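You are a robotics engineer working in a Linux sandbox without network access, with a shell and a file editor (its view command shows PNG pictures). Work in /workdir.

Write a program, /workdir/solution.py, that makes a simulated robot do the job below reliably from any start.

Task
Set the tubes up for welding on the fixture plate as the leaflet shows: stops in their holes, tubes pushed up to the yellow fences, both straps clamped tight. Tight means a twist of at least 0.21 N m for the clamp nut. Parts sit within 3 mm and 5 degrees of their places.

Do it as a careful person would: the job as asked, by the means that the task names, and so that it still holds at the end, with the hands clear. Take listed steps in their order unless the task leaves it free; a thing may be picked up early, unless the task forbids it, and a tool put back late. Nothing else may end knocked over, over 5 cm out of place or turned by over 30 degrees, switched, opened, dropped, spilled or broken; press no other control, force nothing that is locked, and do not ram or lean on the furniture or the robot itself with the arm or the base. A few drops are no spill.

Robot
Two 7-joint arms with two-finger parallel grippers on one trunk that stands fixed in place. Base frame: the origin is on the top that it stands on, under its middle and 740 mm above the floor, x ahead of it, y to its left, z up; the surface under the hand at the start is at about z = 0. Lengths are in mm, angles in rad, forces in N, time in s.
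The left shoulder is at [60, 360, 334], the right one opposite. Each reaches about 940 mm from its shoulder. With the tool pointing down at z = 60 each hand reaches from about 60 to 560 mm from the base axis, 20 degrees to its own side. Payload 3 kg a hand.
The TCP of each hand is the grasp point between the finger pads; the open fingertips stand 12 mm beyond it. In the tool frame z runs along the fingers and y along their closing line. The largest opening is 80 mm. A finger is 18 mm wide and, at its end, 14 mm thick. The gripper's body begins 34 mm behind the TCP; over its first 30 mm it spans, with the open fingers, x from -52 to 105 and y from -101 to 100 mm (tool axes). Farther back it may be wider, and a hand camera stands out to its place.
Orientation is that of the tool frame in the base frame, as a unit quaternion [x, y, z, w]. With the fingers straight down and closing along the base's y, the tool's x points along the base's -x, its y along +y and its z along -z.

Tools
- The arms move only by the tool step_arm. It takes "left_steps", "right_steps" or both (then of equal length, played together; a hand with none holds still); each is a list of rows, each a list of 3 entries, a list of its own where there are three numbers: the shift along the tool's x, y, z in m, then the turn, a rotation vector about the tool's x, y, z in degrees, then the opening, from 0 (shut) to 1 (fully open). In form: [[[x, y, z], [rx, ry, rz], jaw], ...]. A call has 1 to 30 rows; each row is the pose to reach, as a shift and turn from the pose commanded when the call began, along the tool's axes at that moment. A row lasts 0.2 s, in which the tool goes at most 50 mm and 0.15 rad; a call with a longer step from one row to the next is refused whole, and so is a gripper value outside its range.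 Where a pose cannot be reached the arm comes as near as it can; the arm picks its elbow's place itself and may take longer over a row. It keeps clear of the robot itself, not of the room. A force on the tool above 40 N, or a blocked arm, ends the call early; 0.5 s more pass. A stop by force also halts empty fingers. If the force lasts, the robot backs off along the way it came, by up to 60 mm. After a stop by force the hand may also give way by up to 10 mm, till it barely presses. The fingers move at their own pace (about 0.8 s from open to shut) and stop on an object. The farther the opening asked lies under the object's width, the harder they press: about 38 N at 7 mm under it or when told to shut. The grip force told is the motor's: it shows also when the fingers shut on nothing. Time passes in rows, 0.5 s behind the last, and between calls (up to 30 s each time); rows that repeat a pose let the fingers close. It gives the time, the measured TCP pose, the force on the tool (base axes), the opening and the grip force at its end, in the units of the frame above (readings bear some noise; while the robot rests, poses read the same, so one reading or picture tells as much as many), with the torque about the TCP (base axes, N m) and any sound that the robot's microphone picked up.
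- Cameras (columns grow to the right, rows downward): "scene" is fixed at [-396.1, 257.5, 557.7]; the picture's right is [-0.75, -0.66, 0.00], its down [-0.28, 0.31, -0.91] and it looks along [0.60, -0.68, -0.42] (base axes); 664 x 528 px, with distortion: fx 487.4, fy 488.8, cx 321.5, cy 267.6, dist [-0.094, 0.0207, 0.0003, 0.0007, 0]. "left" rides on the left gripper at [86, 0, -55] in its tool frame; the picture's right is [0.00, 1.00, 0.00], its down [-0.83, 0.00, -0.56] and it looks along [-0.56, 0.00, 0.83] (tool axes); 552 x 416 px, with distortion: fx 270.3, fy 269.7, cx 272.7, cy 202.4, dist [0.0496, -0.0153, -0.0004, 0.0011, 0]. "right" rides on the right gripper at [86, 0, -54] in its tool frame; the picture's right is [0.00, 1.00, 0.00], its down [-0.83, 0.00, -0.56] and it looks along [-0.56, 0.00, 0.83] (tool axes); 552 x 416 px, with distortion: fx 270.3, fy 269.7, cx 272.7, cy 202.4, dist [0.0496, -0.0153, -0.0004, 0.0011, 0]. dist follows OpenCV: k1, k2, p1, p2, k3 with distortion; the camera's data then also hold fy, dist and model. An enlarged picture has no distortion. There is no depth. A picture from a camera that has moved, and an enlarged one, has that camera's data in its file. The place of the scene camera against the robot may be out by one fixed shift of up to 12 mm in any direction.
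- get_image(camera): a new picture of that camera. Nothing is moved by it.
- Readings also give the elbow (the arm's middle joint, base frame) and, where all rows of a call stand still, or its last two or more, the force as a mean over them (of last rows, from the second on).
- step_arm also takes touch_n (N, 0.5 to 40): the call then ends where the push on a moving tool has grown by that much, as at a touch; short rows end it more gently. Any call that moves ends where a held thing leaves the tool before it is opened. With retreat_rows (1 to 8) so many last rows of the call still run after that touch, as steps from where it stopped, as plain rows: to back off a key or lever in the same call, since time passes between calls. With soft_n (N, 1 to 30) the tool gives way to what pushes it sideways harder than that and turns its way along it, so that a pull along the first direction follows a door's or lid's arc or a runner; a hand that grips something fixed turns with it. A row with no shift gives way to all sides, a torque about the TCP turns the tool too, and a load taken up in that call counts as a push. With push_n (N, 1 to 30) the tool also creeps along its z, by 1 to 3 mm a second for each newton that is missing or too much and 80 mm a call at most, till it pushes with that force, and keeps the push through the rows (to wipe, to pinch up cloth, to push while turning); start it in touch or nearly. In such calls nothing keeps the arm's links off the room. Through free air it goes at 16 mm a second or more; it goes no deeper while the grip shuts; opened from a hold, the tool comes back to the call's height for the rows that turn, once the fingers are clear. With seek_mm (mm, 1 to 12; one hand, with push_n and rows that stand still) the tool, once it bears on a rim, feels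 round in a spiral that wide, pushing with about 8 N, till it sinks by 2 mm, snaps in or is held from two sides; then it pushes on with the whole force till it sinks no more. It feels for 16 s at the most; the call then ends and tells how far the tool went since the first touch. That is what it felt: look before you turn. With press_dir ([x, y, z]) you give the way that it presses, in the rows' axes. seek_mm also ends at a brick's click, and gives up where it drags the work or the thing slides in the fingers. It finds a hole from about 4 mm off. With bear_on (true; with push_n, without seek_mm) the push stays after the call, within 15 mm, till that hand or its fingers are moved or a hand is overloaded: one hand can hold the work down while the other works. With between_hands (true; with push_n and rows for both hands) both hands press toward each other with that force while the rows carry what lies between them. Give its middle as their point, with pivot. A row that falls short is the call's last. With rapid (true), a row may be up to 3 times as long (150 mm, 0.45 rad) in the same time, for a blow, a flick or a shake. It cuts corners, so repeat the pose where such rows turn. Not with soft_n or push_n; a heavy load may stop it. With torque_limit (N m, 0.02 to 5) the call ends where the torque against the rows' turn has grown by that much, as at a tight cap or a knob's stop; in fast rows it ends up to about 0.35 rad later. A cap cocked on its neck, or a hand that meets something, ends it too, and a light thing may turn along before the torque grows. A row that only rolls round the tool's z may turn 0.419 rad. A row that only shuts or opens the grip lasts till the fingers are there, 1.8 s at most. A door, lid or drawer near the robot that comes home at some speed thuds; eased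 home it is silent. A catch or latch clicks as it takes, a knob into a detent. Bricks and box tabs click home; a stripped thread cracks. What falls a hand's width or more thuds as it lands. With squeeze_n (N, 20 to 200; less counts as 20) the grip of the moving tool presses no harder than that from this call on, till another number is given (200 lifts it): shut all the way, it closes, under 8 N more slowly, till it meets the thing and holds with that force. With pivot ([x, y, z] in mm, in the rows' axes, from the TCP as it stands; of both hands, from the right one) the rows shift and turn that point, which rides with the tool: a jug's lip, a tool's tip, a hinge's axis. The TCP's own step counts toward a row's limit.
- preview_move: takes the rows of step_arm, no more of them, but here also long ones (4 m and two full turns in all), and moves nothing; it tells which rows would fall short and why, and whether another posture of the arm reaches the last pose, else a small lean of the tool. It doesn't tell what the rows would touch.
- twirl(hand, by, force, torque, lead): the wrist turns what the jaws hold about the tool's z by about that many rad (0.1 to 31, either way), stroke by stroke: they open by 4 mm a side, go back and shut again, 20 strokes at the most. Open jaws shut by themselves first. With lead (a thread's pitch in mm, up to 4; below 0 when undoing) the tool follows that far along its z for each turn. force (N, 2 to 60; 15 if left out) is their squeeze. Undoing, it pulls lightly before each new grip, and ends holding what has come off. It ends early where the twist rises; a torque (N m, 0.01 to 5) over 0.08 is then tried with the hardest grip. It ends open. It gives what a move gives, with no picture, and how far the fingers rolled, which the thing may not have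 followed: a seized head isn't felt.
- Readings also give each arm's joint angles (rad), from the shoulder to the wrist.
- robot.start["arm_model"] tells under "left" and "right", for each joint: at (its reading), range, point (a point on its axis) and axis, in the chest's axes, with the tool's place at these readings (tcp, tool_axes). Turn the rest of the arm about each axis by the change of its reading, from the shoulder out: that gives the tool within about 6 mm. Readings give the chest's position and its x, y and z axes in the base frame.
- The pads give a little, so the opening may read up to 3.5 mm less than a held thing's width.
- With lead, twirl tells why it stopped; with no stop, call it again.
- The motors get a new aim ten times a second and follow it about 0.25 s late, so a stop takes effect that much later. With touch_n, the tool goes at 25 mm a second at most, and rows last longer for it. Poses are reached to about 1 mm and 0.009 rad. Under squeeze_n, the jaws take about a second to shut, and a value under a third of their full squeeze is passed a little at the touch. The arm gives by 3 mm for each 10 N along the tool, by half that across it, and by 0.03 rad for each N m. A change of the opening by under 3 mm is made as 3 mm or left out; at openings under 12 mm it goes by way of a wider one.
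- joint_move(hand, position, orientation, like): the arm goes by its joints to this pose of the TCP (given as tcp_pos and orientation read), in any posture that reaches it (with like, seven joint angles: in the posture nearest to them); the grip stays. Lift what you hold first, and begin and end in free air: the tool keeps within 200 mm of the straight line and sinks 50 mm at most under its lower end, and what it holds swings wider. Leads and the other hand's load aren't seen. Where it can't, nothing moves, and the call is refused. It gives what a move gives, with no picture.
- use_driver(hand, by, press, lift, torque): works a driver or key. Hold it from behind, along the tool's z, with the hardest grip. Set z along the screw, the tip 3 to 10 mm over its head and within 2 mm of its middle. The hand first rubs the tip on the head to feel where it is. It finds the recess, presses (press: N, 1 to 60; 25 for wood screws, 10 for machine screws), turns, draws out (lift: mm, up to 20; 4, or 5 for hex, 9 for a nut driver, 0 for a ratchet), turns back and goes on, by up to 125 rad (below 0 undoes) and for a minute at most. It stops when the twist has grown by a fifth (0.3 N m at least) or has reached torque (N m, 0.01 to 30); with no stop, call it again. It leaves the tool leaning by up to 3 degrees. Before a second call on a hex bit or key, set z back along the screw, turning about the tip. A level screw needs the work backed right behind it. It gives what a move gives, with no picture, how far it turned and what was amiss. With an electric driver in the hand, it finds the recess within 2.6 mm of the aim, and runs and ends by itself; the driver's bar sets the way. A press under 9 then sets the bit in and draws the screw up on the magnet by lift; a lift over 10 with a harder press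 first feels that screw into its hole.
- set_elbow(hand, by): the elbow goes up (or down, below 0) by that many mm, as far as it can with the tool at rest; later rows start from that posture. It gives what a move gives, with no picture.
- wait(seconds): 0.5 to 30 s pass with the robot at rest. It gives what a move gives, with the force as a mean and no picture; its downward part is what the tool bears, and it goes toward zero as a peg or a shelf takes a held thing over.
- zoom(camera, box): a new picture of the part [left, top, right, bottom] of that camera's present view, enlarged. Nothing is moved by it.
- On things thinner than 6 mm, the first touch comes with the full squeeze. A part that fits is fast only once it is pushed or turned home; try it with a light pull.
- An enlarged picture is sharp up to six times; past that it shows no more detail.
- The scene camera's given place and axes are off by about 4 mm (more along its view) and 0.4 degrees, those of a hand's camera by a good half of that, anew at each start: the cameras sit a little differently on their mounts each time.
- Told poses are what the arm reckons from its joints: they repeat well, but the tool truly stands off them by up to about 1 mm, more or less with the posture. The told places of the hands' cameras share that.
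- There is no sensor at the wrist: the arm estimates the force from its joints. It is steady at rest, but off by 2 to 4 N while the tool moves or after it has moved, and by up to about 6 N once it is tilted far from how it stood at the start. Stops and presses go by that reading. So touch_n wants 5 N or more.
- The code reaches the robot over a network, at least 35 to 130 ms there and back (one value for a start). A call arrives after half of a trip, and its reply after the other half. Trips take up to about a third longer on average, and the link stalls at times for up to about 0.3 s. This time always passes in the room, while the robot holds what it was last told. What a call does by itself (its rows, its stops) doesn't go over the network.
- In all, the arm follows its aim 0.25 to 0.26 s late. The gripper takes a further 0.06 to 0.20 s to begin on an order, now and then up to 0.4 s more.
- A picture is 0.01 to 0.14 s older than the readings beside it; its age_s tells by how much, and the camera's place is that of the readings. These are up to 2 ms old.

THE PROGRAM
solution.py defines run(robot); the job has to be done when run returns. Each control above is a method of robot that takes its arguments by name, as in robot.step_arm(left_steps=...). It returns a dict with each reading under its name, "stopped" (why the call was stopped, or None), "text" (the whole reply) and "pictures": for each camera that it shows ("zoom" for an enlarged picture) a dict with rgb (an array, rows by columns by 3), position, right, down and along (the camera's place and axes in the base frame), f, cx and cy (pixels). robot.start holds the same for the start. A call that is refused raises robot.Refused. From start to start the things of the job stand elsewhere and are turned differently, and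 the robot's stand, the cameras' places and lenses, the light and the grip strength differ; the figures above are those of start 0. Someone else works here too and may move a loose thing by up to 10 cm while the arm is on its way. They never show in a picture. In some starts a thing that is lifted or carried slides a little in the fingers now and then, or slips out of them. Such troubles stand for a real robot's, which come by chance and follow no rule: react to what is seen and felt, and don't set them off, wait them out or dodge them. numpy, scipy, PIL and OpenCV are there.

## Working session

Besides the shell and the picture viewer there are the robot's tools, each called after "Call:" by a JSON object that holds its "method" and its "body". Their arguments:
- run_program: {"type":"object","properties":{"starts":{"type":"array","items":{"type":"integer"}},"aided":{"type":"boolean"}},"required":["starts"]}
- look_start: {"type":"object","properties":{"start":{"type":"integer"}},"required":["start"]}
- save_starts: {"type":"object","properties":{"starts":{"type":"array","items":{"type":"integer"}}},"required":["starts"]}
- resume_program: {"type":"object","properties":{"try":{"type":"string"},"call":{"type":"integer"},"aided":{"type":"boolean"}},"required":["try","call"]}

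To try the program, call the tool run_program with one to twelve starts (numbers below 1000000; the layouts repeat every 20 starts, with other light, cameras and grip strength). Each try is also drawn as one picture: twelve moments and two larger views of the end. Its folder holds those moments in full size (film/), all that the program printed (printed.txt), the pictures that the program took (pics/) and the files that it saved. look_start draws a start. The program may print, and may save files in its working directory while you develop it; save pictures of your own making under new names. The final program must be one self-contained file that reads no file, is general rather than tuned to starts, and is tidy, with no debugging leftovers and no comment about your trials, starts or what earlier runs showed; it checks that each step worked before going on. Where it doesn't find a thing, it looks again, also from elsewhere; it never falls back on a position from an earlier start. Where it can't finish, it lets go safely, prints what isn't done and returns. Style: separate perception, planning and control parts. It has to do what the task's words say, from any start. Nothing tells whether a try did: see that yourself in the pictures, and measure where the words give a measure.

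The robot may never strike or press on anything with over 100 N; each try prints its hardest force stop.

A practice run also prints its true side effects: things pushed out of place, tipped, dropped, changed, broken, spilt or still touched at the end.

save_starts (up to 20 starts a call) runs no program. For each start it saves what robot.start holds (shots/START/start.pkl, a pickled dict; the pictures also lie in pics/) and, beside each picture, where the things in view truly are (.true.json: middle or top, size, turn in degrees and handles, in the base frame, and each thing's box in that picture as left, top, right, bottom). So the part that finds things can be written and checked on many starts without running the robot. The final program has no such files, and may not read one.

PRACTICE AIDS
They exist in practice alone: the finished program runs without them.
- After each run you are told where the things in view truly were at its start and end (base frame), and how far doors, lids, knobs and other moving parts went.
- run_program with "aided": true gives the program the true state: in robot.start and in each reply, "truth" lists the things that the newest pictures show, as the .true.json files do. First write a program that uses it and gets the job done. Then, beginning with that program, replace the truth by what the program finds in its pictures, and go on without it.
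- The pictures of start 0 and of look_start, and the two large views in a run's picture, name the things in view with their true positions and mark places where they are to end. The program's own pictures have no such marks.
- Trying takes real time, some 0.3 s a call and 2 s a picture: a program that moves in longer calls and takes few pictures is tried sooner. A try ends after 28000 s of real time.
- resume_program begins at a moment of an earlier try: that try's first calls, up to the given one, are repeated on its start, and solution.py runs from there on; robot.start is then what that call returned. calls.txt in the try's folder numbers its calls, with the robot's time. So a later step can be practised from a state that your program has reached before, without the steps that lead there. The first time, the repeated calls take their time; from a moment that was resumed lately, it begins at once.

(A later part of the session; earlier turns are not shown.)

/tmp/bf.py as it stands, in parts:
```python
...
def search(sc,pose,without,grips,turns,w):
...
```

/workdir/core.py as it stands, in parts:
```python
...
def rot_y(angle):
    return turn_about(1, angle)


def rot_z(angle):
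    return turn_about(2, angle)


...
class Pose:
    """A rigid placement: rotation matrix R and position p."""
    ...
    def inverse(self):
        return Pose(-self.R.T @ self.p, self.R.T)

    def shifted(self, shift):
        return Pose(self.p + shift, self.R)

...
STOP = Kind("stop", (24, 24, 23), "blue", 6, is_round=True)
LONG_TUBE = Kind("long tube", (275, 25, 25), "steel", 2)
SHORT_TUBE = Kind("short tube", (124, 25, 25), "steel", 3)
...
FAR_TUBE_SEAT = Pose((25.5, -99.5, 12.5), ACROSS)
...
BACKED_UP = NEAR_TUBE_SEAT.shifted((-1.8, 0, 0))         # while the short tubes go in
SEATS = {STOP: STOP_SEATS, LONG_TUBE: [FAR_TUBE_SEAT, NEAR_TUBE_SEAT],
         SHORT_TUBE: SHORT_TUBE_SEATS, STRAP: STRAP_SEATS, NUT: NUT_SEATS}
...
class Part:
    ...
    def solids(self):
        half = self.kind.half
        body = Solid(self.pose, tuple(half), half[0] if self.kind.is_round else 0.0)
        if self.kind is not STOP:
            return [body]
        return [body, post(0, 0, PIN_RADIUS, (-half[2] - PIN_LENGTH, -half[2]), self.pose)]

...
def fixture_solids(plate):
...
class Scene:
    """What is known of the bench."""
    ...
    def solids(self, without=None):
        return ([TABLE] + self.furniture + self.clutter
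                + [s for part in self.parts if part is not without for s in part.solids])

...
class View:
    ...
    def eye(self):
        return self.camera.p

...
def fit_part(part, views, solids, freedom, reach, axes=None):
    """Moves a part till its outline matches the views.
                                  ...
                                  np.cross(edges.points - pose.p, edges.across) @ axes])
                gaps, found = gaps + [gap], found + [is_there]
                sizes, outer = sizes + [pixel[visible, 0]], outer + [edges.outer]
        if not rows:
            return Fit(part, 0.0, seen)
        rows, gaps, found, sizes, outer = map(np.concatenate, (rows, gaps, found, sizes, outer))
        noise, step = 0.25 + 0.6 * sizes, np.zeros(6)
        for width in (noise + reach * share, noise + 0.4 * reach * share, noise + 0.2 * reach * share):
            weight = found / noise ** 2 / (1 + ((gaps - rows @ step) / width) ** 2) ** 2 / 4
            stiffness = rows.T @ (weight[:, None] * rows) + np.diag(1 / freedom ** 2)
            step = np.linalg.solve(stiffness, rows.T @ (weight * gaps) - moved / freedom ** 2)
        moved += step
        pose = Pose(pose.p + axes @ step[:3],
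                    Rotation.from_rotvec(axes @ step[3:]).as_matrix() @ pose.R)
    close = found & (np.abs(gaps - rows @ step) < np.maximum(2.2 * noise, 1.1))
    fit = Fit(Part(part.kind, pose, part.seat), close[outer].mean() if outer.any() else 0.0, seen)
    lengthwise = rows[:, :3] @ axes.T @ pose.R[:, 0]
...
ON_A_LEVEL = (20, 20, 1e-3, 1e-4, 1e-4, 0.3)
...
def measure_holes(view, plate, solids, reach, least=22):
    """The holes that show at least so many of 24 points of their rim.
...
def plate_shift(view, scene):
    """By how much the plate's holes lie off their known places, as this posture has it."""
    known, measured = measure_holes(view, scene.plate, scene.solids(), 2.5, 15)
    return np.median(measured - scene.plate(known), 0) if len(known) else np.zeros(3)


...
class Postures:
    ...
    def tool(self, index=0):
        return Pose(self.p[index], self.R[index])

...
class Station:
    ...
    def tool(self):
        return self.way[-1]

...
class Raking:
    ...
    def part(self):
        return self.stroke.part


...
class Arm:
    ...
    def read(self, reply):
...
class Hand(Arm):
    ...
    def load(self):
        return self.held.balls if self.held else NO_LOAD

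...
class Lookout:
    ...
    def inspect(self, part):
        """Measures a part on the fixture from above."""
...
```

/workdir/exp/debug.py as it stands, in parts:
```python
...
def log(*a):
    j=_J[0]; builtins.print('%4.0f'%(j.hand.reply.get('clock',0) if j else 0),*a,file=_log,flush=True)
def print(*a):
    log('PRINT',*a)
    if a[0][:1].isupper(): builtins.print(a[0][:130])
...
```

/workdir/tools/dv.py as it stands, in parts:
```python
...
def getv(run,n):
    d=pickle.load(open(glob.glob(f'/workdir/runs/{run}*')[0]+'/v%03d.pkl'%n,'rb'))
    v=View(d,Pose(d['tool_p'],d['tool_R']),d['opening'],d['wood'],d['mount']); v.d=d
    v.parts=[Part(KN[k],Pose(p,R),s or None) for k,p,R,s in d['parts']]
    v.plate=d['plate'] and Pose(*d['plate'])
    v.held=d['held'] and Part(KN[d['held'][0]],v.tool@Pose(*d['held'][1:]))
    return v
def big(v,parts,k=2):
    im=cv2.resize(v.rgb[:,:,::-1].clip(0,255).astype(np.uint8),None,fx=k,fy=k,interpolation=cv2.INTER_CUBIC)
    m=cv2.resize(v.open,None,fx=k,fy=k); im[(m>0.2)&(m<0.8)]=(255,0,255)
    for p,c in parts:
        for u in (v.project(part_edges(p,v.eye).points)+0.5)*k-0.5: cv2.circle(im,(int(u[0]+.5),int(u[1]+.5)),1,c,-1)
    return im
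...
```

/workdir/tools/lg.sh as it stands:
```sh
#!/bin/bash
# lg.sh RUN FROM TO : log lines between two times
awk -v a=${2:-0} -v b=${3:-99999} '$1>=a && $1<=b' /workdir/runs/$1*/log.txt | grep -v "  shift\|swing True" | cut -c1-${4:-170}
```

View /workdir/v/t.png

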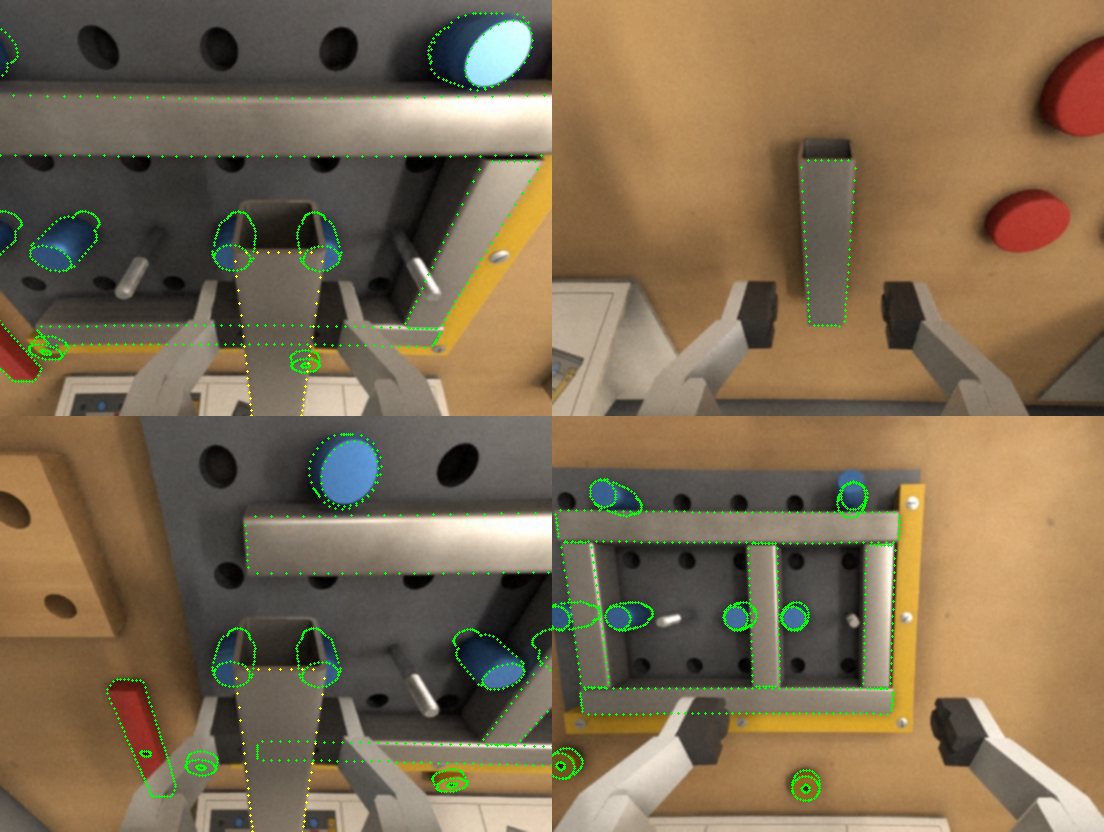

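```bash
cd /workdir && for r in runs/035_* runs/034_start77 runs/032_start{56,60,61,62,64,72}; do echo "== $r"; grep "review\|== put_in short\|PRINT" $r/log.txt | awk '/put_in short/{if(!f)print last; f=1} {last=$0} f&&/review|PRINT/{print; if(/review/)exit}' | cut -c1-150; done
```

```text
== runs/035_start65
 461   review v44 True lo(-0.1,-1.1,0.2) lo(-1.9,-6.4,0.0)
 624   review v57 True lo(-0.2,-1.1,0.2) lo(-2.2,-6.4,0.2) sh(-0.4,-1.5,1.6) sh(-0.7,-0.0,0.5) sh(-1.2,-0.8,0.3)
== runs/035_start66
 398   review v37 True lo(-0.3,-0.7,0.1) lo(-1.8,-11.1,0.1)
 500   review v46 True lo(-0.2,-0.7,0.0) lo(-2.2,-11.3,0.2) sh(-0.9,-3.7,2.5) sh(-0.7,-0.0,0.1) sh(-2.2,0.5,0.3)
== runs/035_start67
 414   review v43 True lo(-0.0,-0.9,0.2) lo(-1.8,-10.2,0.0)
 565   review v56 True lo(-0.1,-0.9,0.1) lo(-1.8,-10.2,0.0) sh(-0.1,-5.1,0.7) sh(0.1,-0.5,0.1) sh(-0.5,0.1,0.5)
== runs/035_start69
 408   review v37 True lo(-0.2,-1.2,0.1) lo(-2.2,-9.2,0.0)
 525   review v46 True lo(-0.0,-1.1,0.1) lo(-2.3,-9.3,0.0) sh(-1.4,-1.5,0.2) sh(-1.5,-0.5,0.2) sh(-1.5,1.1,0.3)
== runs/035_start71
 374   review v36 True lo(-0.1,-1.0,0.2) lo(-2.4,-10.7,0.0)
 486 PRINT Looking again: the short tube at (450, -791) is no longer there.
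 507   review v50 True lo(-0.5,-0.4,0.2) lo(-2.9,-10.3,0.0) sh(-0.3,-2.6,0.3) sh(-1.3,0.4,0.2)
== runs/035_start73
 490   review v56 True lo(-0.2,-0.6,0.1) lo(-2.5,-9.6,0.0)
 640 PRINT Planning anew: the short tube at (315, -587) is not down in its place.
 761   review v79 False lo(-0.1,-0.5,0.1) lo(-1.8,-10.8,0.2) sh(0.4,-5.2,0.1) sh(-0.2,0.4,0.1) sh(0.4,1.7,2.8)
== runs/035_start74
 362   review v36 True lo(-0.1,-0.7,0.1) lo(-2.1,-10.7,0.1)
 483   review v47 True lo(0.0,-0.6,0.0) lo(-2.0,-10.8,0.2) sh(-0.7,-4.8,1.4) sh(-0.2,-0.6,0.0) sh(-1.0,0.3,0.2)
== runs/035_start79
 512   review v47 True lo(-0.4,-1.0,0.2) lo(-2.1,-8.7,0.0)
 578 PRINT Looking again: the strap at (462, -759) is no longer there.
 598   review v58 True lo(-0.7,-0.2,0.4) lo(-2.3,-8.3,0.0) sh(-0.5,-2.8,0.2) sh(0.1,1.1,0.1)
== runs/035_start83
1234   review v122 True lo(-0.2,-0.7,0.2) lo(-2.3,-10.9,0.2)
1337 PRINT Looking again: the short tube at (370, -725) is no longer there.
1361   review v135 True lo(-0.0,-0.9,0.1) lo(-2.6,-11.1,0.0) sh(-0.2,-2.0,0.4) sh(0.3,-0.0,0.0)
== runs/035_start98
== runs/034_start77
 504   review v45 True lo(-0.3,-0.6,0.3) lo(-1.6,-9.1,0.2)
 666   review v58 True lo(-0.4,-0.5,0.2) lo(-1.7,-9.1,0.2) sh(-0.1,-3.4,0.1) sh(-0.1,-0.5,0.2) sh(0.2,0.5,0.4)
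== runs/032_start56
 476   review v38 True lo(-0.3,-0.8,0.0) lo(-2.2,-0.6,0.2)
 576 PRINT Looking again: the short tube at (453, -577) is no longer there.
 598   review v52 True lo(-1.1,-1.1,0.1) lo(-2.9,-1.1,0.0) sh(-0.5,-2.1,0.1) sh(-0.4,-0.6,0.0)
== runs/032_start60
 440   review v45 True lo(-0.4,-0.8,0.1) lo(-2.0,-1.1,0.2)
 594   review v58 True lo(-0.3,-0.8,0.1) lo(-2.0,-1.0,0.1) sh(-0.1,-2.7,0.1) sh(-0.8,0.3,0.4) sh(-0.3,1.0,0.3)
== runs/032_start61
 607   review v51 True lo(-0.4,-0.8,0.1) lo(-2.3,-0.6,0.1)
 620 PRINT Looking again: the short tube at (371, -148) is no longer there.
 642   review v58 True lo(-1.0,-1.0,0.2) lo(-2.8,-0.5,0.1)
== runs/032_start62
 486   review v45 True lo(-0.2,-1.1,0.2) lo(-2.3,-1.6,0.1)
 604   review v54 True lo(-0.2,-1.0,0.2) lo(-2.4,-1.5,0.1) sh(-1.1,-4.9,2.5) sh(-0.2,-0.1,0.2) sh(-1.2,-0.4,0.3)
== runs/032_start64
 431   review v38 True lo(-0.5,-1.1,0.0) lo(-2.4,-1.1,0.1)
 562   review v49 True lo(-0.3,-1.1,0.0) lo(-2.4,-1.0,0.2) sh(0.5,-0.7,0.7) sh(-1.3,-0.0,0.2) sh(-0.8,0.8,0.2)
== runs/032_start72
 520   review v45 True lo(-0.1,-1.0,0.2) lo(-2.2,-1.6,0.2)
 572 PRINT Looking again: the short tube is not in the fingers.
 598   review v54 True lo(-0.2,-0.9,0.2) lo(-2.6,-2.1,0.1) sh(-0.2,-2.9,1.2)
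```

```bash
cd /workdir && for r in runs/035_*; do echo "== $r"; grep -A6 "shove {'firmly': False}" $r/log.txt | grep "shove\|creep\|inspect" | sed 's/the long tube at//; s/{.firmly.: False}//; s/long tube//' | cut -c1-100; done; python - <<'E'
import json,glob
d=json.load(open(glob.glob('/workdir/shots/0/**/*scene*.true.json',recursive=True)[0]))
for t in (d if isinstance(d,list) else d.get('things',d)):
    if 'tube' in str(t)[:60]: print(str(t)[:200])
E
```

```text
== runs/035_start65
 396 shove  66  (271, -371) [-30.6    0.01  -0.  ] (296,-384,39.4 y179 p0) cost 2.2
 413   creep left 0.32 cmd 0.07 deg -0.10 F [ 2.8  0.4 -0.4]
 422   inspect v40  [-1.53 -6.42  0.  ] deg -0.35
 422 shove  0  (240, -371) [-0.41  0.   -0.  ] (272,-246,39.4 y0 p0) cost 0.5
 439   creep left -0.43 cmd -0.38 deg 0.13 F [1.2 0.3 0.2]
 449   inspect v41  [-1.85 -6.29  0.  ] deg -0.17
== runs/035_start66
 338 shove  66  (261, -475) [-21.6   -0.04  -0.  ] (287,-464,39.1 y-179 p0) cost 1.2
 355   creep left 0.36 cmd -0.22 deg 0.11 F [ 1.  -0.5 -0.7]
 362   inspect v33  [ -1.24 -11.02   0.  ] deg 0.14
 362 shove  0  (240, -475) [-0.35 -0.   -0.  ] (271,-582,39.1 y0 p0) cost 0.3
 377   creep left -0.20 cmd -0.15 deg -0.00 F [0.6 1.7 0.8]
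 386   inspect v34  [ -1.98 -11.05   0.  ] deg -0.14
== runs/035_start67
 379 shove  66  (261, -475) [-21.56  -0.01  -0.  ] (287,-465,39.3 y-179 p0) cost 1.2
 394   creep left 0.08 cmd 0.28 deg 0.09 F [ 1.6  1.9 -0.3]
 403   inspect v40  [ -1.95 -10.19   0.  ] deg 0.10
== runs/035_start69
 345 shove  66  (261, -473) [-21.2   -0.03  -0.  ] (286,-464,39.2 y-179 p0) cost 1.2
 362   creep left -0.13 cmd -0.51 deg -0.09 F [-0.3 -2.1 -1.6]
 369   inspect v33  [-1.62 -9.09  0.  ] deg -0.18
 369 shove  0  (240, -474) [-0.23 -0.   -0.  ] (270,-346,39.2 y-179 p0) cost 1.0
 385   creep left -0.35 cmd -0.81 deg -0.09 F [ 0.5 -2.9 -1.8]
 394   inspect v34  [-1.99 -9.15  0.  ] deg -0.09
== runs/035_start71
 335 shove  66  (263, -474) [-23.15   0.01  -0.  ] (288,-464,39.4 y179 p0) cost 1.3
 353   creep left 0.03 cmd -0.52 deg -0.09 F [3.4 0.  2.2]
 363   inspect v33  [ -2.34 -10.61   0.  ] deg -0.16
== runs/035_start73
 453 shove  66  (262, -474) [-21.92  -0.    -0.  ] (287,-465,39.1 y-179 p0) cost 1.2
 469   creep left -0.47 cmd -0.81 deg -0.00 F [ 1.9  1.5 -1.1]
 476   inspect v53  [-2.93 -9.51  0.  ] deg 0.40
 728 shove  66  (241, -475) [-1.68 -0.   -0.  ] (272,-445,39.1 y-179 p0) cost 0.1
 740   creep left -0.07 cmd 0.04 deg -0.00 F [1.7 0.1 0. ]
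 747   inspect v76  [ -1.78 -10.53   0.  ] deg -0.06
1413 shove  66  (241, -465) [-1.44 -0.   -0.  ] (272,-465,39.1 y-179 p0) cost 0.2
1424   creep left 0.23 cmd 0.20 deg 0.11 F [ 2.   1.  -0.5]
1432   inspect v140  [-1.19 -0.55  0.  ] deg -0.07
1432 shove  66  (240, -465) [-0.61 -0.   -0.  ] (271,-465,39.1 y-179 p0) cost 0.1
1444   creep left 0.23 cmd 0.11 deg 0.11 F [ 0.3  0.5 -0.8]
1451   inspect v141  [-1.35 -0.55  0.  ] deg 0.05
1451 shove  66  (240, -465) [-0.45 -0.   -0.  ] (271,-465,39.1 y-179 p0) cost 0.1
1463   creep left 0.33 cmd 0.20 deg 0.11 F [ 0.9 -0.1 -0.4]
1470   inspect v142  [-1.52 -0.42  0.  ] deg 0.00
== runs/035_start74
 325 shove  66  (262, -475) [-21.66  -0.05  -0.  ] (287,-464,39.3 y-179 p0) cost 1.2
 341   creep left 0.24 cmd -0.31 deg -0.15 F [ 0.  -0.2 -1. ]
 351   inspect v33  [ -2.07 -10.82   0.  ] deg -0.15
== runs/035_start79
 475 shove  66  (262, -473) [-22.77  -0.    -0.  ] (288,-464,39.1 y-179 p0) cost 1.2
 491   creep left -0.04 cmd -0.46 deg -0.00 F [ 0.7 -1.4  1.3]
 498   inspect v44  [-2.04 -8.56  0.  ] deg 0.03
== runs/035_start83
1194 shove  66  (271, -326) [-30.4   -0.01  -0.  ] (296,-334,39.2 y-179 p0) cost 2.0
1210   creep left -0.51 cmd -0.38 deg -0.02 F [ 0.6 -1.4 -1.2]
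1218   inspect v119  [ -1.99 -10.93   0.  ] deg -0.26
== runs/035_start98
{'name': 'long tube', 'centre': [454.0, -92.0, 13.0], 'size': [275.0, 25.0, 25.0], 'yaw': 9.0, 'tilt': 0, 'foot_top_z': [0.0, 25.0], 'box': [79, 313, 175, 370]}
{'name': 'long tube', 'centre': [318.0, -186.0, 13.0], 'size': [275.0, 25.0, 25.0], 'yaw': 1.0, 'tilt': 0, 'foot_top_z': [0.0, 25.0], 'box': [157, 314, 252, 382]}
{'name': 'short tube', 'centre': [191.0, -261.0, 13.0], 'size': [124.0, 25.0, 25.0], 'yaw': -8.0, 'tilt': 0, 'foot_top_z': [0.0, 25.0], 'box': [249, 334, 298, 377]}
{'name': 'short tube', 'centre': [404.0, -257.0, 13.0], 'size': [124.0, 25.0, 25.0], 'yaw': -177.0, 'tilt': 0, 'foot_top_z': [0.0, 25.0], 'box': [182, 301, 218, 332]}
{'name': 'short tube', 'centre': [515.0, -806.0, 13.0], 'size': [124.0, 25.0, 25.0], 'yaw': 179.0, 'tilt': 0, 'foot_top_z': [0.0, 25.0], 'box': [312, 227, 347, 246]}
```

```bash
cd /workdir && export OMP_NUM_THREADS=1
cat > tools/cv.py <<'E'
import sys,re; sys.path.insert(0,'/workdir/tools')
from dv import *
import core
def checks(run):
    f=glob.glob(f'/workdir/runs/{run}*')[0]
    for n in re.findall(r'review v(\d+)',open(f+'/log.txt').read()):
        n=int(n); vs=[getv(run,k) for k in (n-2,n-1,n)]
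        if max(v.eye[2] for v in vs)>300: continue
        sc=Scene(); sc.plate=vs[-1].plate; sc.furniture=fixture_solids(sc.plate); sc.parts=vs[-1].parts
        for p in sc.parts:
            if p.seat: p.seat=min(SEATS[p.kind],key=lambda s:np.linalg.norm(sc.plate(s.p)-p.pose.p))
        for v in vs: v.camera=v.camera.shifted(-plate_shift(v,sc))
        yield n,vs,sc
RUNS=[r.split('/')[-1] for r in sorted(glob.glob('/workdir/runs/03[2-9]_*')+glob.glob('/workdir/runs/04*_*'))]
E
cat > /tmp/t1.py <<'E'
import sys; sys.path.insert(0,'/workdir/tools')
from cv import *
for run in RUNS[int(sys.argv[1])::2]:
    if not glob.glob(f'/workdir/runs/{run}/v001.pkl'): continue
    for n,vs,sc in checks(run):
        out=[]
        for p in sc.parts:
            if p.kind is STOP and p.seat:
                so=sc.solids(p); pl=sc.plate@p.seat
                f0=fit_part(Part(STOP,pl,p.seat),vs,so,(0.3,0.3,0.3,1e-4,1e-4,1e-4),3.0)
                fs=[fit_part(Part(STOP,q,p.seat),vs,so,(5,5,4,0.2,0.2,1e-4),6.0) for q in [pl]+[pl@Pose(R=rot_z(k))@Pose((6,0,5.5),rot_y(0.38)) for k in np.arange(6)*np.pi/3]]
                f=max(fs,key=lambda f:f.match+0.05*(f is fs[0]))
                top=np.linalg.norm(f.part.pose((0,0,11.5))-pl((0,0,11.5)))
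                print(run,n,p.seat.p[:2],'fixed %.2f seen %.2f | free %.2f top %.1f tilt %.0f'%(f0.match,f0.seen,f.match,top,np.degrees(np.arccos(f.part.pose.R[2,2]))),(f.part.pose.p-pl.p).round(1),flush=True)
E
(timeout 550 python /tmp/t1.py 0 > /tmp/a0.txt 2>&1 &) ; timeout 550 python /tmp/t1.py 1 > /tmp/a1.txt 2>&1; sleep 20; cat /tmp/a0.txt /tmp/a1.txt | wc -l; cat /tmp/a0.txt /tmp/a1.txt | python -c "
import sys,re
for l in sys.stdin:
    m=re.search(r'fixed (\S+) seen (\S+) \| free (\S+) top (\S+)',l)
    if not m or float(m[1])<0.7 or float(m[4])>2.0: print(l.rstrip())
" | head -70
```

```text
510
032_start56 59 [ -50. -100.] fixed 0.68 seen 0.88 | free 0.70 top 0.5 tilt 1 [ 0.6  0.2 -0.3]
032_start56 66 [ -50. -100.] fixed 0.65 seen 0.88 | free 0.65 top 0.8 tilt 1 [ 0.6 -0.2 -0.7]
032_start56 73 [-150.    0.] fixed 0.77 seen 0.78 | free 0.85 top 7.0 tilt 13 [ 1.5 -0.5  6. ]
032_start56 73 [ -50. -100.] fixed 0.69 seen 0.88 | free 0.69 top 0.8 tilt 1 [ 0.4 -0.1 -0.6]
032_start56 82 [ -50. -250.] fixed 0.95 seen 0.80 | free 0.93 top 3.9 tilt 9 [0.4 0.7 2.9]
032_start70 40 [-150.    0.] fixed 0.11 seen 0.65 | free 0.43 top 5.3 tilt 1 [ 4.   3.2 -0.7]
035_start73 79 [-150. -200.] fixed 0.06 seen 0.78 | free 0.31 top 11.8 tilt 20 [-3.7 -6.5  5.4]
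035_start73 79 [ -50. -200.] fixed 0.00 seen 0.72 | free 0.00 top 0.0 tilt 0 [0. 0. 0.]
035_start73 79 [ -50. -250.] fixed 0.00 seen 0.85 | free 0.00 top 0.0 tilt 0 [0. 0. 0.]
035_start73 145 [-150.    0.] fixed 0.68 seen 0.78 | free 0.81 top 7.2 tilt 12 [ 1.4 -1.   6.2]
035_start73 152 [-150.    0.] fixed 0.22 seen 0.78 | free 1.00 top 11.1 tilt 19 [-6.  -2.1  5.6]
035_start73 160 [-150.    0.] fixed 0.29 seen 0.82 | free 0.98 top 11.0 tilt 21 [-5.5 -2.   5.7]
035_start73 167 [-150.    0.] fixed 0.28 seen 0.80 | free 0.98 top 11.4 tilt 19 [-5.8 -2.2  6.3]
035_start73 176 [-150.    0.] fixed 0.24 seen 0.75 | free 1.00 top 11.6 tilt 20 [-5.6 -2.2  6.6]
032_start62 54 [-150.    0.] fixed 0.83 seen 0.75 | free 0.92 top 5.7 tilt 11 [1.3 0.1 4.8]
032_start62 62 [-150.    0.] fixed 0.78 seen 0.78 | free 0.95 top 6.5 tilt 10 [ 1.4 -0.3  5.7]
032_start62 71 [-150.    0.] fixed 0.84 seen 0.78 | free 0.89 top 3.0 tilt 4 [0.8 0.4 2.5]
035_start65 44 [-150.    0.] fixed 0.63 seen 0.78 | free 0.60 top 0.8 tilt 6 [ 0.5 -0.9 -0.6]
035_start65 44 [-150. -200.] fixed 0.89 seen 0.72 | free 0.97 top 3.0 tilt 8 [ 0.8 -0.3  2.1]
035_start65 57 [-150.    0.] fixed 0.56 seen 0.78 | free 0.65 top 6.9 tilt 14 [ 1.2 -0.4  5.9]
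035_start65 65 [-150.    0.] fixed 0.65 seen 0.80 | free 0.60 top 3.3 tilt 5 [-0.2  0.3 -2.9]
035_start65 72 [-150.    0.] fixed 0.62 seen 0.78 | free 0.59 top 3.2 tilt 6 [-0.1  0.  -2.8]
035_start65 88 [-150.    0.] fixed 0.65 seen 0.72 | free 0.72 top 2.8 tilt 5 [-0.1  0.2 -2.6]
035_start71 55 [-150.    0.] fixed 0.64 seen 0.72 | free 0.69 top 0.6 tilt 3 [0.5 0.  0.5]
035_start71 63 [-150.    0.] fixed 0.65 seen 0.78 | free 0.63 top 0.6 tilt 4 [ 0.4  0.  -0.4]
035_start71 70 [-150.    0.] fixed 0.60 seen 0.78 | free 0.69 top 3.5 tilt 9 [0.4 1.1 3.3]
035_start83 164 [-150.    0.] fixed 0.84 seen 0.72 | free 0.84 top 2.7 tilt 4 [0.6 0.4 2.4]
```

```bash
cd /workdir && export OMP_NUM_THREADS=1; python - <<'E'
import sys; sys.path.insert(0,'tools')
from dv import *
ims=[]
for n in (49,135):
    v=getv('035_start73',n); print(v.eye,v.tool.p)
    im=big(v,[(p,(0,255,0)) for p in v.parts if p.kind is LONG_TUBE and n>49],k=3); ims.append(im[400:850])
cv2.imwrite('v/t.png',np.vstack(ims))
E
grep -B3 "inspect v135\|inspect v49" runs/035_start73/log.txt
```

```text
[ 424.9 -463.8  273.3] [ 370.4 -464.5  183.9]
[ 425.7 -463.9  273.4] [ 370.5 -465.   184.2]
 401   play True [ 368.5 -465.1   39.3] want [ 370.17 -464.8    39.06] F [-6.3  0.5 -1. ] 
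 410   settle v49 long tube m 0.88 s 1.00 d [-0.13  0.1   0.  ] at [ 390.34 -464.76   32.56] e 1.00
 410   shift [0.07 0.25]
 410   inspect v49 long tube [-0.2  -0.48 -0.  ] deg -0.28
--
1347   play True [ 368.7 -465.2   38.9] want [ 370.18 -465.11   39.06] F [-4.3  1.2 -0.1] 
1354   settle v135 long tube m 0.90 s 1.00 d [-0.61 -0.01  0.  ] at [ 389.87 -464.97   32.56] e 1.00
1354   shift [0.74 0.13]
1354   inspect v135 long tube [-1.34 -0.57  0.  ] deg 0.21
```

View /workdir/v/t.png

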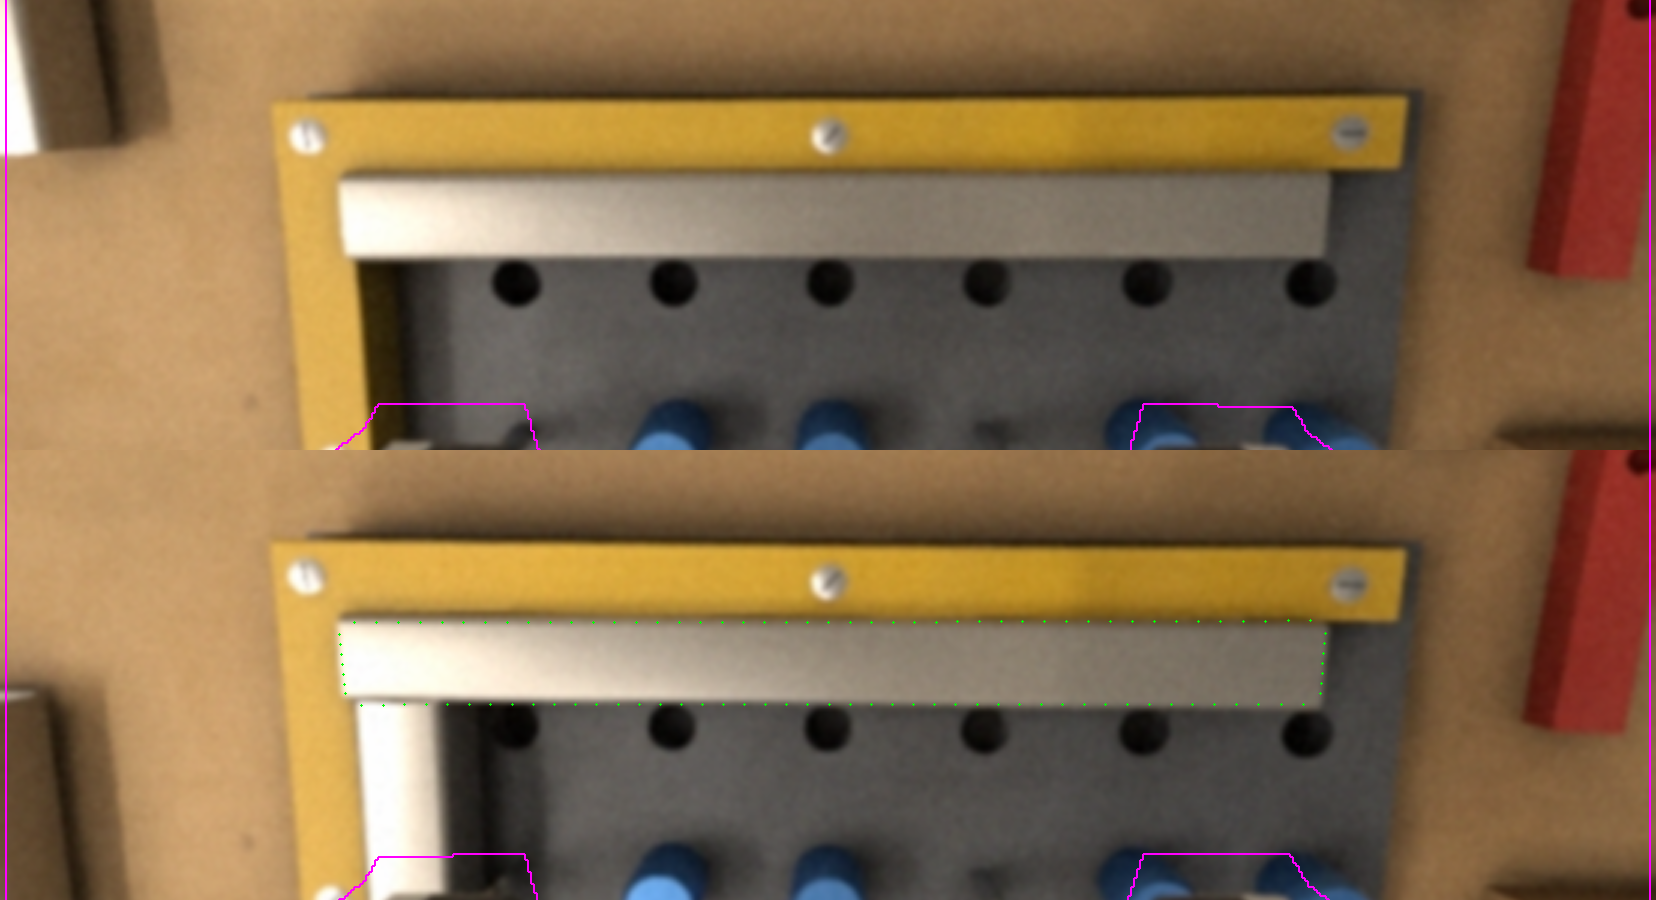

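```bash
cd /workdir && export OMP_NUM_THREADS=1; python - <<'E'
import sys; sys.path.insert(0,'tools')
from dv import *
np.set_printoptions(precision=2,suppress=True,linewidth=170)
for n in (49,53,70,135,139,140):
    v=getv('035_start73',n); sc=Scene(); sc.plate=v.plate; sc.furniture=fixture_solids(v.plate); sc.parts=v.parts
    k,m=measure_holes(v,sc.plate,sc.solids(),2.5,15)
    print(n,v.d['q'].round(2),v.d.get('age_s'))
    print('   ',' '.join('(%d,%d: %.1f %.1f)'%(*a[:2],*b[:2]) for a,b in zip(k,m-sc.plate(k))))
    for p in v.parts:
        if p.kind is LONG_TUBE and p.seat:
            f=fit_part(p,[v],sc.solids(p),ON_A_LEVEL,6.0); print('    tube',sc.plate.inverse()(f.part.ends)[:,:2].ravel(),round(f.match,2))
E
```

```text
49 [-0.99 -0.2   0.22  2.86 -1.91 -0.38 -1.91] 0.082
    (0,0: 0.2 0.2) (0,-50: 0.3 0.2) (0,-100: 0.2 0.1) (0,-150: 0.1 0.3) (0,-200: 0.0 0.1) (0,-250: 0.1 0.1) (-100,-50: 0.0 0.3) (-100,-100: 0.1 0.3) (-100,-150: 0.0 0.2) (-150,-50: 0.1 0.4) (-150,-100: 0.0 0.3) (-150,-150: 0.0 0.3)
    tube [  26.05   37.77   24.68 -237.23] 0.88
53 [-0.83 -0.34 -0.02  2.86 -2.75 -0.48 -1.18] 0.091
    (0,0: -0.1 0.5) (0,-50: -0.1 0.5) (0,-100: -0.1 0.6) (0,-150: -0.1 0.5) (0,-200: -0.1 0.6) (0,-250: -0.0 0.6) (-100,0: -0.0 0.6) (-100,-50: 0.1 0.5) (-100,-100: 0.0 0.6) (-100,-150: 0.1 0.5) (-100,-200: 0.1 0.6) (-100,-250: 0.1 0.6)
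    tube [  25.61   37.97   24.83 -237.03] 1.0
    tube [-127.41   29.05 -125.49 -245.94] 1.0
70 [-0.24 -0.19 -0.46  2.77 -2.31 -0.28 -1.5 ] 0.089
    (0,0: 1.0 0.8) (0,-100: -0.1 -0.2) (0,-150: 0.1 -0.1) (-100,-50: 0.1 0.1) (-100,-100: 0.1 -0.1) (-100,-150: 0.1 0.1)
    tube [  23.2    37.59   25.36 -237.4 ] 0.89
    tube [-124.43   28.38 -123.42 -246.62] 1.0
135 [ 0.67 -0.4  -0.85  2.75  2.35 -0.28  0.5 ] 0.081
    (0,0: 0.4 -0.4) (0,-50: 0.8 0.1) (0,-100: 0.7 0.1) (0,-150: 0.4 0.4) (0,-200: 1.0 0.1) (0,-250: 0.4 0.1) (-100,-50: 0.9 0.3) (-100,-100: 0.8 0.4) (-100,-150: 0.7 0.4)
    tube [  24.38   37.56   25.41 -237.43] 0.9
    tube [-124.08   37.81 -122.55 -237.18] 1.0
139 [ 0.19 -0.5  -0.62  2.88  2.73 -0.48 -0.05] 0.068
    (0,0: -0.0 -0.0) (0,-50: 0.1 0.2) (0,-100: 0.1 0.3) (0,-150: 0.1 0.4) (0,-200: 0.1 0.3) (0,-250: 0.1 0.4) (-100,0: 0.4 0.1) (-100,-50: 0.3 0.4) (-100,-100: 0.3 0.4) (-100,-150: 0.2 0.4) (-100,-200: 0.3 0.4) (-100,-250: 0.2 0.4) (-150,-50: 0.4 0.3) (-150,-100: 0.1 0.4) (-150,-150: 0.7 0.3)
    tube [  25.92   37.5    24.81 -237.5 ] 1.0
    tube [-124.58   37.83 -122.68 -237.17] 0.94
140 [ 0.17 -0.5  -0.6   2.88  2.74 -0.48 -0.06] 0.068
    (0,0: -0.5 -0.4) (0,-50: -0.2 0.2) (0,-100: -0.2 0.3) (0,-150: -0.2 0.3) (0,-200: -0.2 0.5) (0,-250: -0.2 0.5) (-100,0: 0.3 -0.1) (-100,-50: 0.0 0.3) (-100,-100: 0.1 0.4) (-100,-150: 0.0 0.4) (-100,-200: 0.0 0.4) (-100,-250: 0.1 0.5) (-150,-250: -0.1 0.5)
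    tube [  25.45   37.68   24.64 -237.32] 1.0
    tube [-124.61   37.81 -124.96 -237.19] 0.92
```

```bash
cd /workdir && export OMP_NUM_THREADS=1; cat > /tmp/t2.py <<'E'
import sys,re; sys.path.insert(0,'/workdir/tools')
from dv import *
import core,inspect
np.set_printoptions(precision=2,suppress=True,linewidth=170)
src=inspect.getsource(core.fit_part)
def variant(extra):
    ns=dict(vars(core)); exec(src.replace("/ width) ** 2","/ (width+%f)) ** 2"%extra),ns); return ns['fit_part']
V=[variant(e) for e in (0,0.7,1.5,3)]
res=[]
for f in sorted(glob.glob('/workdir/runs/03[2-5]_*')):
    run=f.split('/')[-1]
    if run[-2:] in ('57','68','58'): continue
    log=open(f+'/log.txt').read()
    if '-123.5' not in log: continue
    i=log.index('put_in long tube [-123.5')
    ns=re.findall(r'inspect v(\d+) long',log[:i])[-1:]+re.findall(r'inspect v(\d+) long',log[i:])
    for n in ns:
        v=getv(run,int(n)); sc=Scene(); sc.plate=v.plate; sc.furniture=fixture_solids(v.plate); sc.parts=v.parts
        p=min((p for p in v.parts if p.kind is LONG_TUBE),key=lambda p:np.linalg.norm(p.pose.p-sc.plate(FAR_TUBE_SEAT.p)))
        sh=plate_shift(v,sc); row=[]
        if abs(v.eye[0]-p.pose.p[0])>70: continue
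        for st in ((0,0),(-1,0.004),(0.7,-0.004)):
            q=Part(LONG_TUBE,sc.plate@FAR_TUBE_SEAT.shifted((st[0],0,0))@Pose(R=rot_z(st[1])),True)
            row=[]
            for fp in V:
                ft=fp(q,[v],sc.solids(p),ON_A_LEVEL,6.0); e=sc.plate.inverse()(ft.part.ends-sh)
                row.append([*(e[:,0]-25.5),e[:,1].mean()+99.5,ft.match])
            res.append(row)
res=np.array(res); print(len(res))
for k in range(len(V)): print('mean',res[:,k].mean(0),'std',res[:,k].std(0),'max',np.abs(res[:,k,:3]).max(0),'minmatch',res[:,k,3].min())
E
python /tmp/t2.py
```

```text
Traceback (most recent call last):
  File "/tmp/t2.py", line 13, in <module>
    log=open(f+'/log.txt').read()
        ~~~~^^^^^^^^^^^^^^
FileNotFoundError: [Errno 2] No such file or directory: '/workdir/runs/033_start3/log.txt'
```

```bash
cd /workdir && export OMP_NUM_THREADS=1; sed -i "s/03\[2-5\]/03[245]/" /tmp/t2.py; python /tmp/t2.py
```

```text
252
mean [-0.13 -0.67 -0.61  0.95] std [1.01 0.61 0.39 0.1 ] max [8.76 7.54 1.61] minmatch 0.0
mean [-0.25 -0.63 -0.6   0.97] std [0.91 0.61 0.39 0.1 ] max [8.93 7.91 1.58] minmatch 0.0
mean [-0.33 -0.57 -0.61  0.99] std [0.96 0.86 0.39 0.09] max [8.97 8.9  1.58] minmatch 0.0
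mean [-0.34 -0.56 -0.6   0.99] std [0.96 0.93 0.39 0.1 ] max [ 9.04 10.38  1.56] minmatch 0.0
```

```bash
cd /workdir && export OMP_NUM_THREADS=1; cat >> /tmp/t2.py <<'E'
r=res[res[:,:,3].min(1)>0.5]; print(len(r))
for k in range(len(V)): print('mean',r[:,k].mean(0),'std',r[:,k].std(0),'max',np.abs(r[:,k,:3]).max(0),'minmatch',r[:,k,3].min())
E
python /tmp/t2.py | tail -5
```

```text
249
mean [-0.14 -0.68 -0.61  0.96] std [1.01 0.61 0.39 0.06] max [8.76 7.54 1.61] minmatch 0.7368421052631579
mean [-0.26 -0.64 -0.61  0.98] std [0.9  0.61 0.39 0.04] max [8.93 7.91 1.58] minmatch 0.7368421052631579
mean [-0.31 -0.62 -0.61  1.  ] std [0.83 0.61 0.39 0.02] max [8.97 7.96 1.58] minmatch 0.7368421052631579
mean [-0.32 -0.61 -0.61  1.  ] std [0.81 0.62 0.39 0.02] max [9.04 8.   1.56] minmatch 0.7368421052631579
```

```bash
cd /workdir && export OMP_NUM_THREADS=1; sed -i 's/r=res\[res\[:,:,3\].min(1)>0.5\]/r=res[np.abs(res[:,:,:2]).max((1,2))<4]/; s/            res.append(row)/            res.append(row); np.abs(row).max()>4 and print(run,n,np.array(row)[0])/' /tmp/t2.py; python /tmp/t2.py
```

```text
035_start83 119 [ 0.01 -0.52 -0.21  1.  ]
035_start83 167 [-8.76  7.54 -1.61  0.74]
252
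mean [-0.13 -0.67 -0.61  0.95] std [1.01 0.61 0.39 0.1 ] max [8.76 7.54 1.61] minmatch 0.0
mean [-0.25 -0.63 -0.6   0.97] std [0.91 0.61 0.39 0.1 ] max [8.93 7.91 1.58] minmatch 0.0
mean [-0.33 -0.57 -0.61  0.99] std [0.96 0.86 0.39 0.09] max [8.97 8.9  1.58] minmatch 0.0
mean [-0.34 -0.56 -0.6   0.99] std [0.96 0.93 0.39 0.1 ] max [ 9.04 10.38  1.56] minmatch 0.0
250
mean [-0.09 -0.7  -0.6   0.95] std [0.86 0.32 0.39 0.1 ] max [2.57 1.63 1.32] minmatch 0.0
mean [-0.21 -0.67 -0.6   0.97] std [0.73 0.3  0.39 0.1 ] max [2.17 1.51 1.33] minmatch 0.0
mean [-0.26 -0.65 -0.6   0.99] std [0.64 0.29 0.38 0.09] max [1.81 1.51 1.31] minmatch 0.0
mean [-0.27 -0.64 -0.6   0.99] std [0.61 0.3  0.38 0.09] max [1.71 1.51 1.31] minmatch 0.0
```

```bash
cd /workdir && export OMP_NUM_THREADS=1; tools/lg.sh 035_start98 0 130 230; cat src/40_arm_model.py | sed -n 1,145p
```

```text
  52 stock v12 54s [6, 2, 3, 2, 2] plate [ 314.54 -265.15   20.1 ] clutter []
  52 == put_in stop [-150.     0.    11.5] ck1
  52 pick the stop at (368, -657) cost 2.3 0.2 0.7 (359,-654,31.9 y165 p53) -> (165,-256,40.4 y89 p53) open 40.0 40.0
  83   settle v13 stop m 1.00 s 1.00 d [ 0.06  0.41 -0.  ] at [ 367.92 -656.36   23.1 ] e 0.60
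  88   descend gap -0.6 off [-0.44 -0.07] cmd [-0.36 -0.13 -0.3 ] deg 0.31 F [ 2.7  0.  -0.7] 
  91   picked w 21.8 F [ 3.2 -0.1 -2.4]
  99   held v14 m 0.62 s 0.57 d [0.17 0.07 0.24] deg [ 0.01 -0.06  0.01] e 0.60
 104   descend gap 0.4 off [0.28 0.66] cmd [0.12 0.44 0.  ] deg 0.11 F [ 3.5 -1.1  3.2] 
 107 == put_in stop [-150.  -200.    11.5] ck2
 107 pick the stop at (295, -596) cost 0.6 0.1 0.4 (294,-596,29.0 y0 p-15) -> (165,-466,37.5 y104 p-15) open 40.0 40.0
 112   settle v15 stop m 0.84 s 1.00 d [ 1.66  0.78 -0.  ] at [ 296.5  -594.83   23.1 ] e 0.60
 118   descend gap 0.3 off [-0.32  0.73] cmd [0.02 0.17 0.09] deg 0.24 F [ 2.1 -0.5 -1.2] 
 120   picked w 22.6 F [ 1.2 -0.8 -3.2]
 129   held v16 m 1.00 s 0.58 d [-0.01  0.01  0.21] deg [-0.   -0.14  0.  ] e 0.60

# ======================================================================================
# Planning: the right arm's kinematics and shape
# ======================================================================================

SHOULDER = np.array([60.0, -360.0, 334.0])
UPPER_ARM = np.array([82.5, 0.0, 316.0])
FOREARM = np.array([-82.5, 0.0, 384.0])
WRIST_TO_TCP = np.array([-88.0, 0.0, 207.0])
JOINT_LOW = np.array([-2.862, -1.727, -2.862, 0.105, -2.862, -0.575, -3.647])
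JOINT_HIGH = np.array([2.862, 1.727, 2.862, 3.036, 2.862, 3.124, 2.076])
ROLL_SAMPLES = np.arange(JOINT_LOW[6] + 0.06, JOINT_HIGH[6] - 0.05, 0.1)
FULL_OPENING = 80.0
FINGER_REACH = 12.0      # of the fingertips beyond the TCP
FINGER_THICKNESS = 14.0
FINGER_HALF_WIDTH = 9.0
SELF_MARGIN = 22.0       # that the controller keeps between the arm's own links

CAMERA_PLACE = np.array([86.0, 0.0, -54.5])
CAMERA_ALONG = np.array([-0.56, 0.0, 0.83])
CAMERA_CUBE = Pose((92.0, 0.0, -64.0), rot_y(-0.593))(
    box_surface((-12, 12), (-13, 13), (-12, 12), 12))
PALM_POINTS = np.vstack([
    box_surface((-20, 20), (-102, 102), (-42, -34), 8),
    box_surface((-25, 25), (-102, 102), (-72, -56), 17),
    box_surface((-31, 31), (-104, 102), (-115, -90), 26),
    box_surface((-52, -30), (-20, 20), (-85, -48), 11),
    box_surface((-38, 38), (-100, -45), (-150, -115), 38),
    CAMERA_CUBE, np.linspace((30, 0, -92), (80, 0, -68), 5)])
WRIST_BALLS = beads((0, 0, -150), (0, 0, -255), 46, 4)
FOREARM_BALLS = np.vstack([
    beads((0, 50, 0), (0, -5, 0), 50, 2), beads((0, 95, 0), (0, 85, -120), 42, 3),
    beads((0, 60, -170), (0, 0, -260), 50, 3)])
ELBOW_BALLS = beads((0, -60, 0), (0, 60, 0), 62, 3)
COARSE_HAND_BALLS = np.vstack([
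    beads((0, -84, -54), (0, 84, -54), 25, 8), beads((0, -74, -95), (0, 74, -95), 35, 5),
    [(92, 0, -64, 20), (55, 0, -82, 12), (-41, 0, -66, 24), (0, -70, -132, 40)]])
ROBOT_FOOT = post(62, -352, 102, (-50, 160))
LEFT_HAND_REST = np.array([360.0, 430.0, 420.0])
ROBOT_SOLIDS = [ROBOT_FOOT, block((-130, 50), (-475, -245), (-50, 110)),
                post(0, 0, 50, (-50, 1500)), post(0, 0, 62, (-50, 80)),
                block((-135, 88), (-48, 48), (60, 120)),
                post(60, 360, 150, (-50, 900)), block((0, 480), (280, 600), (390, 1000))]


def finger_points(opening):
    """Points on both fingers; they flare out behind the pads."""
    inner = opening / 2
    finger = np.vstack([
        box_surface((-9, 9), (inner, inner + FINGER_THICKNESS), (-6, FINGER_REACH), 5),
        box_surface((-10, 10), (inner + 14, inner + 20), (-14, -13), 7),
        box_surface((-11, 11), (inner + 15, inner + 26), (-32, -22), 8)])
    return np.vstack([finger, finger * (1, -1, 1)])


@lru_cache(64)
def hand_balls(opening, fine):
    """The hand's shape in the tool frame, closely or roughly."""
    if fine:
        return as_balls(np.vstack([finger_points(opening), PALM_POINTS]))
    y = opening / 2
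    fingers = [(0, s * (y + dy), z, 13) for s in (1, -1) for dy, z in ((7, 2), (17, -22))]
    return np.vstack([fingers, COARSE_HAND_BALLS])


class Postures:
    """Forward kinematics of a stack of joint vectors."""

    def __init__(self, joints):
        q = self.q = np.atleast_2d(joints)
        self.R1 = rot_z(q[:, 0])
        self.R2 = self.R1 @ rot_y(q[:, 1])
        self.R3 = self.R2 @ rot_z(q[:, 2])
        r4 = self.R3 @ rot_y(q[:, 3])
        self.R5 = r4 @ rot_z(q[:, 4])
        r6 = self.R5 @ rot_y(q[:, 5])
        self.R = r6 @ rot_z(q[:, 6])
        self.elbow = SHOULDER + self.R3 @ UPPER_ARM
        self.wrist = self.elbow + r4 @ FOREARM
        self.p = self.wrist + r6 @ WRIST_TO_TCP

    def tool(self, index=0):
        return Pose(self.p[index], self.R[index])

    def on_tool(self, balls):
        return carried(balls, self.p, self.R)

    def link_balls(self):
        return np.concatenate([self.on_tool(WRIST_BALLS),
                               carried(FOREARM_BALLS, self.wrist, self.R5),
                               carried(ELBOW_BALLS, self.elbow, self.R3)], 1)

    def joint_room(self):
        return np.minimum(self.q - JOINT_LOW, JOINT_HIGH - self.q).min(1)

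    def self_room(self, balls):
        """How far the balls stay outside the controller's margin round the shoulder."""
        hub, n = 72 * self.R1[:, :, 1], len(self.q)
        neck = np.tile(SHOULDER - 134 * UP, (n, 1))
        upper = SHOULDER + 150 * self.R2[:, :, 2]
        links = [(neck - 100 * UP, neck), (neck, SHOULDER - hub), (SHOULDER - hub, SHOULDER + hub),
                 (SHOULDER + hub, upper), (upper, SHOULDER + 220 * self.R2[:, :, 2])]
        room = np.full(n, np.inf)
        for a, b in links:
            along, offset = (b - a)[:, None], balls[..., :3] - a[:, None]
            t = np.clip((offset * along).sum(-1) / (along * along).sum(-1), 0, 1)
            gap = np.linalg.norm(offset - t[..., None] * along, axis=-1) - balls[..., 3]
            room = np.minimum(room, gap.min(1))
        return room - 58 - SELF_MARGIN


def carried(balls, positions, rotations):
    """Balls given in a moving frame, placed at each of a stack of poses."""
    out = np.empty((len(positions), len(balls), 4))
    out[..., :3] = balls[:, :3] @ rotations.transpose(0, 2, 1) + positions[:, None]
    out[..., 3] = balls[:, 3]
    return out


def inverse_kinematics(tool, rolls=ROLL_SAMPLES):
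    """All joint vectors that reach a tool pose, for each given angle of the last joint."""
    r6 = tool.R @ rot_z(-rolls)
    wrist = tool.p - r6 @ WRIST_TO_TCP - SHOULDER
    upper, fore = np.linalg.norm(UPPER_ARM), np.linalg.norm(FOREARM)
    bend = ((wrist ** 2).sum(1) - upper ** 2 - fore ** 2) / (2 * upper * fore)
    straight = np.arctan2(UPPER_ARM[0], UPPER_ARM[2]) - np.arctan2(FOREARM[0], FOREARM[2])
    q4 = np.arccos(np.clip(bend, -1, 1)) + straight
    in_link4 = rot_y(-q4) @ UPPER_ARM + FOREARM
    in_link6 = np.einsum("nji,nj->ni", r6, wrist)
    lean = in_link4[:, 2] / np.hypot(in_link6[:, 0], in_link6[:, 2])
    possible = (np.abs(bend) < 1) & (np.abs(lean) < 1)
    found = []
    for fold in (1, -1):
        q6 = np.arctan2(-in_link6[:, 0], in_link6[:, 2]) + fold * np.arccos(np.clip(lean, -1, 1))
        q6 = wrap(q6 - 1.3) + 1.3
        in_link5 = np.einsum("nij,nj->ni", rot_y(q6), in_link6) * np.sign(in_link4[:, :1])
        q5 = -np.arctan2(in_link5[:, 1], in_link5[:, 0])
        r3 = r6 @ rot_y(-q6) @ rot_z(-q5) @ rot_y(-q4)
        for s in (1, -1):
            q = np.c_[np.arctan2(s * r3[:, 1, 2], s * r3[:, 0, 2]),
                      s * np.arccos(np.clip(r3[:, 2, 2], -1, 1)),
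                      np.arctan2(s * r3[:, 2, 1], -s * r3[:, 2, 0]), q4, q5, q6, rolls]
            found.append(q[possible & (q > JOINT_LOW).all(1) & (q < JOINT_HIGH).all(1)])
    return np.vstack(found)
```

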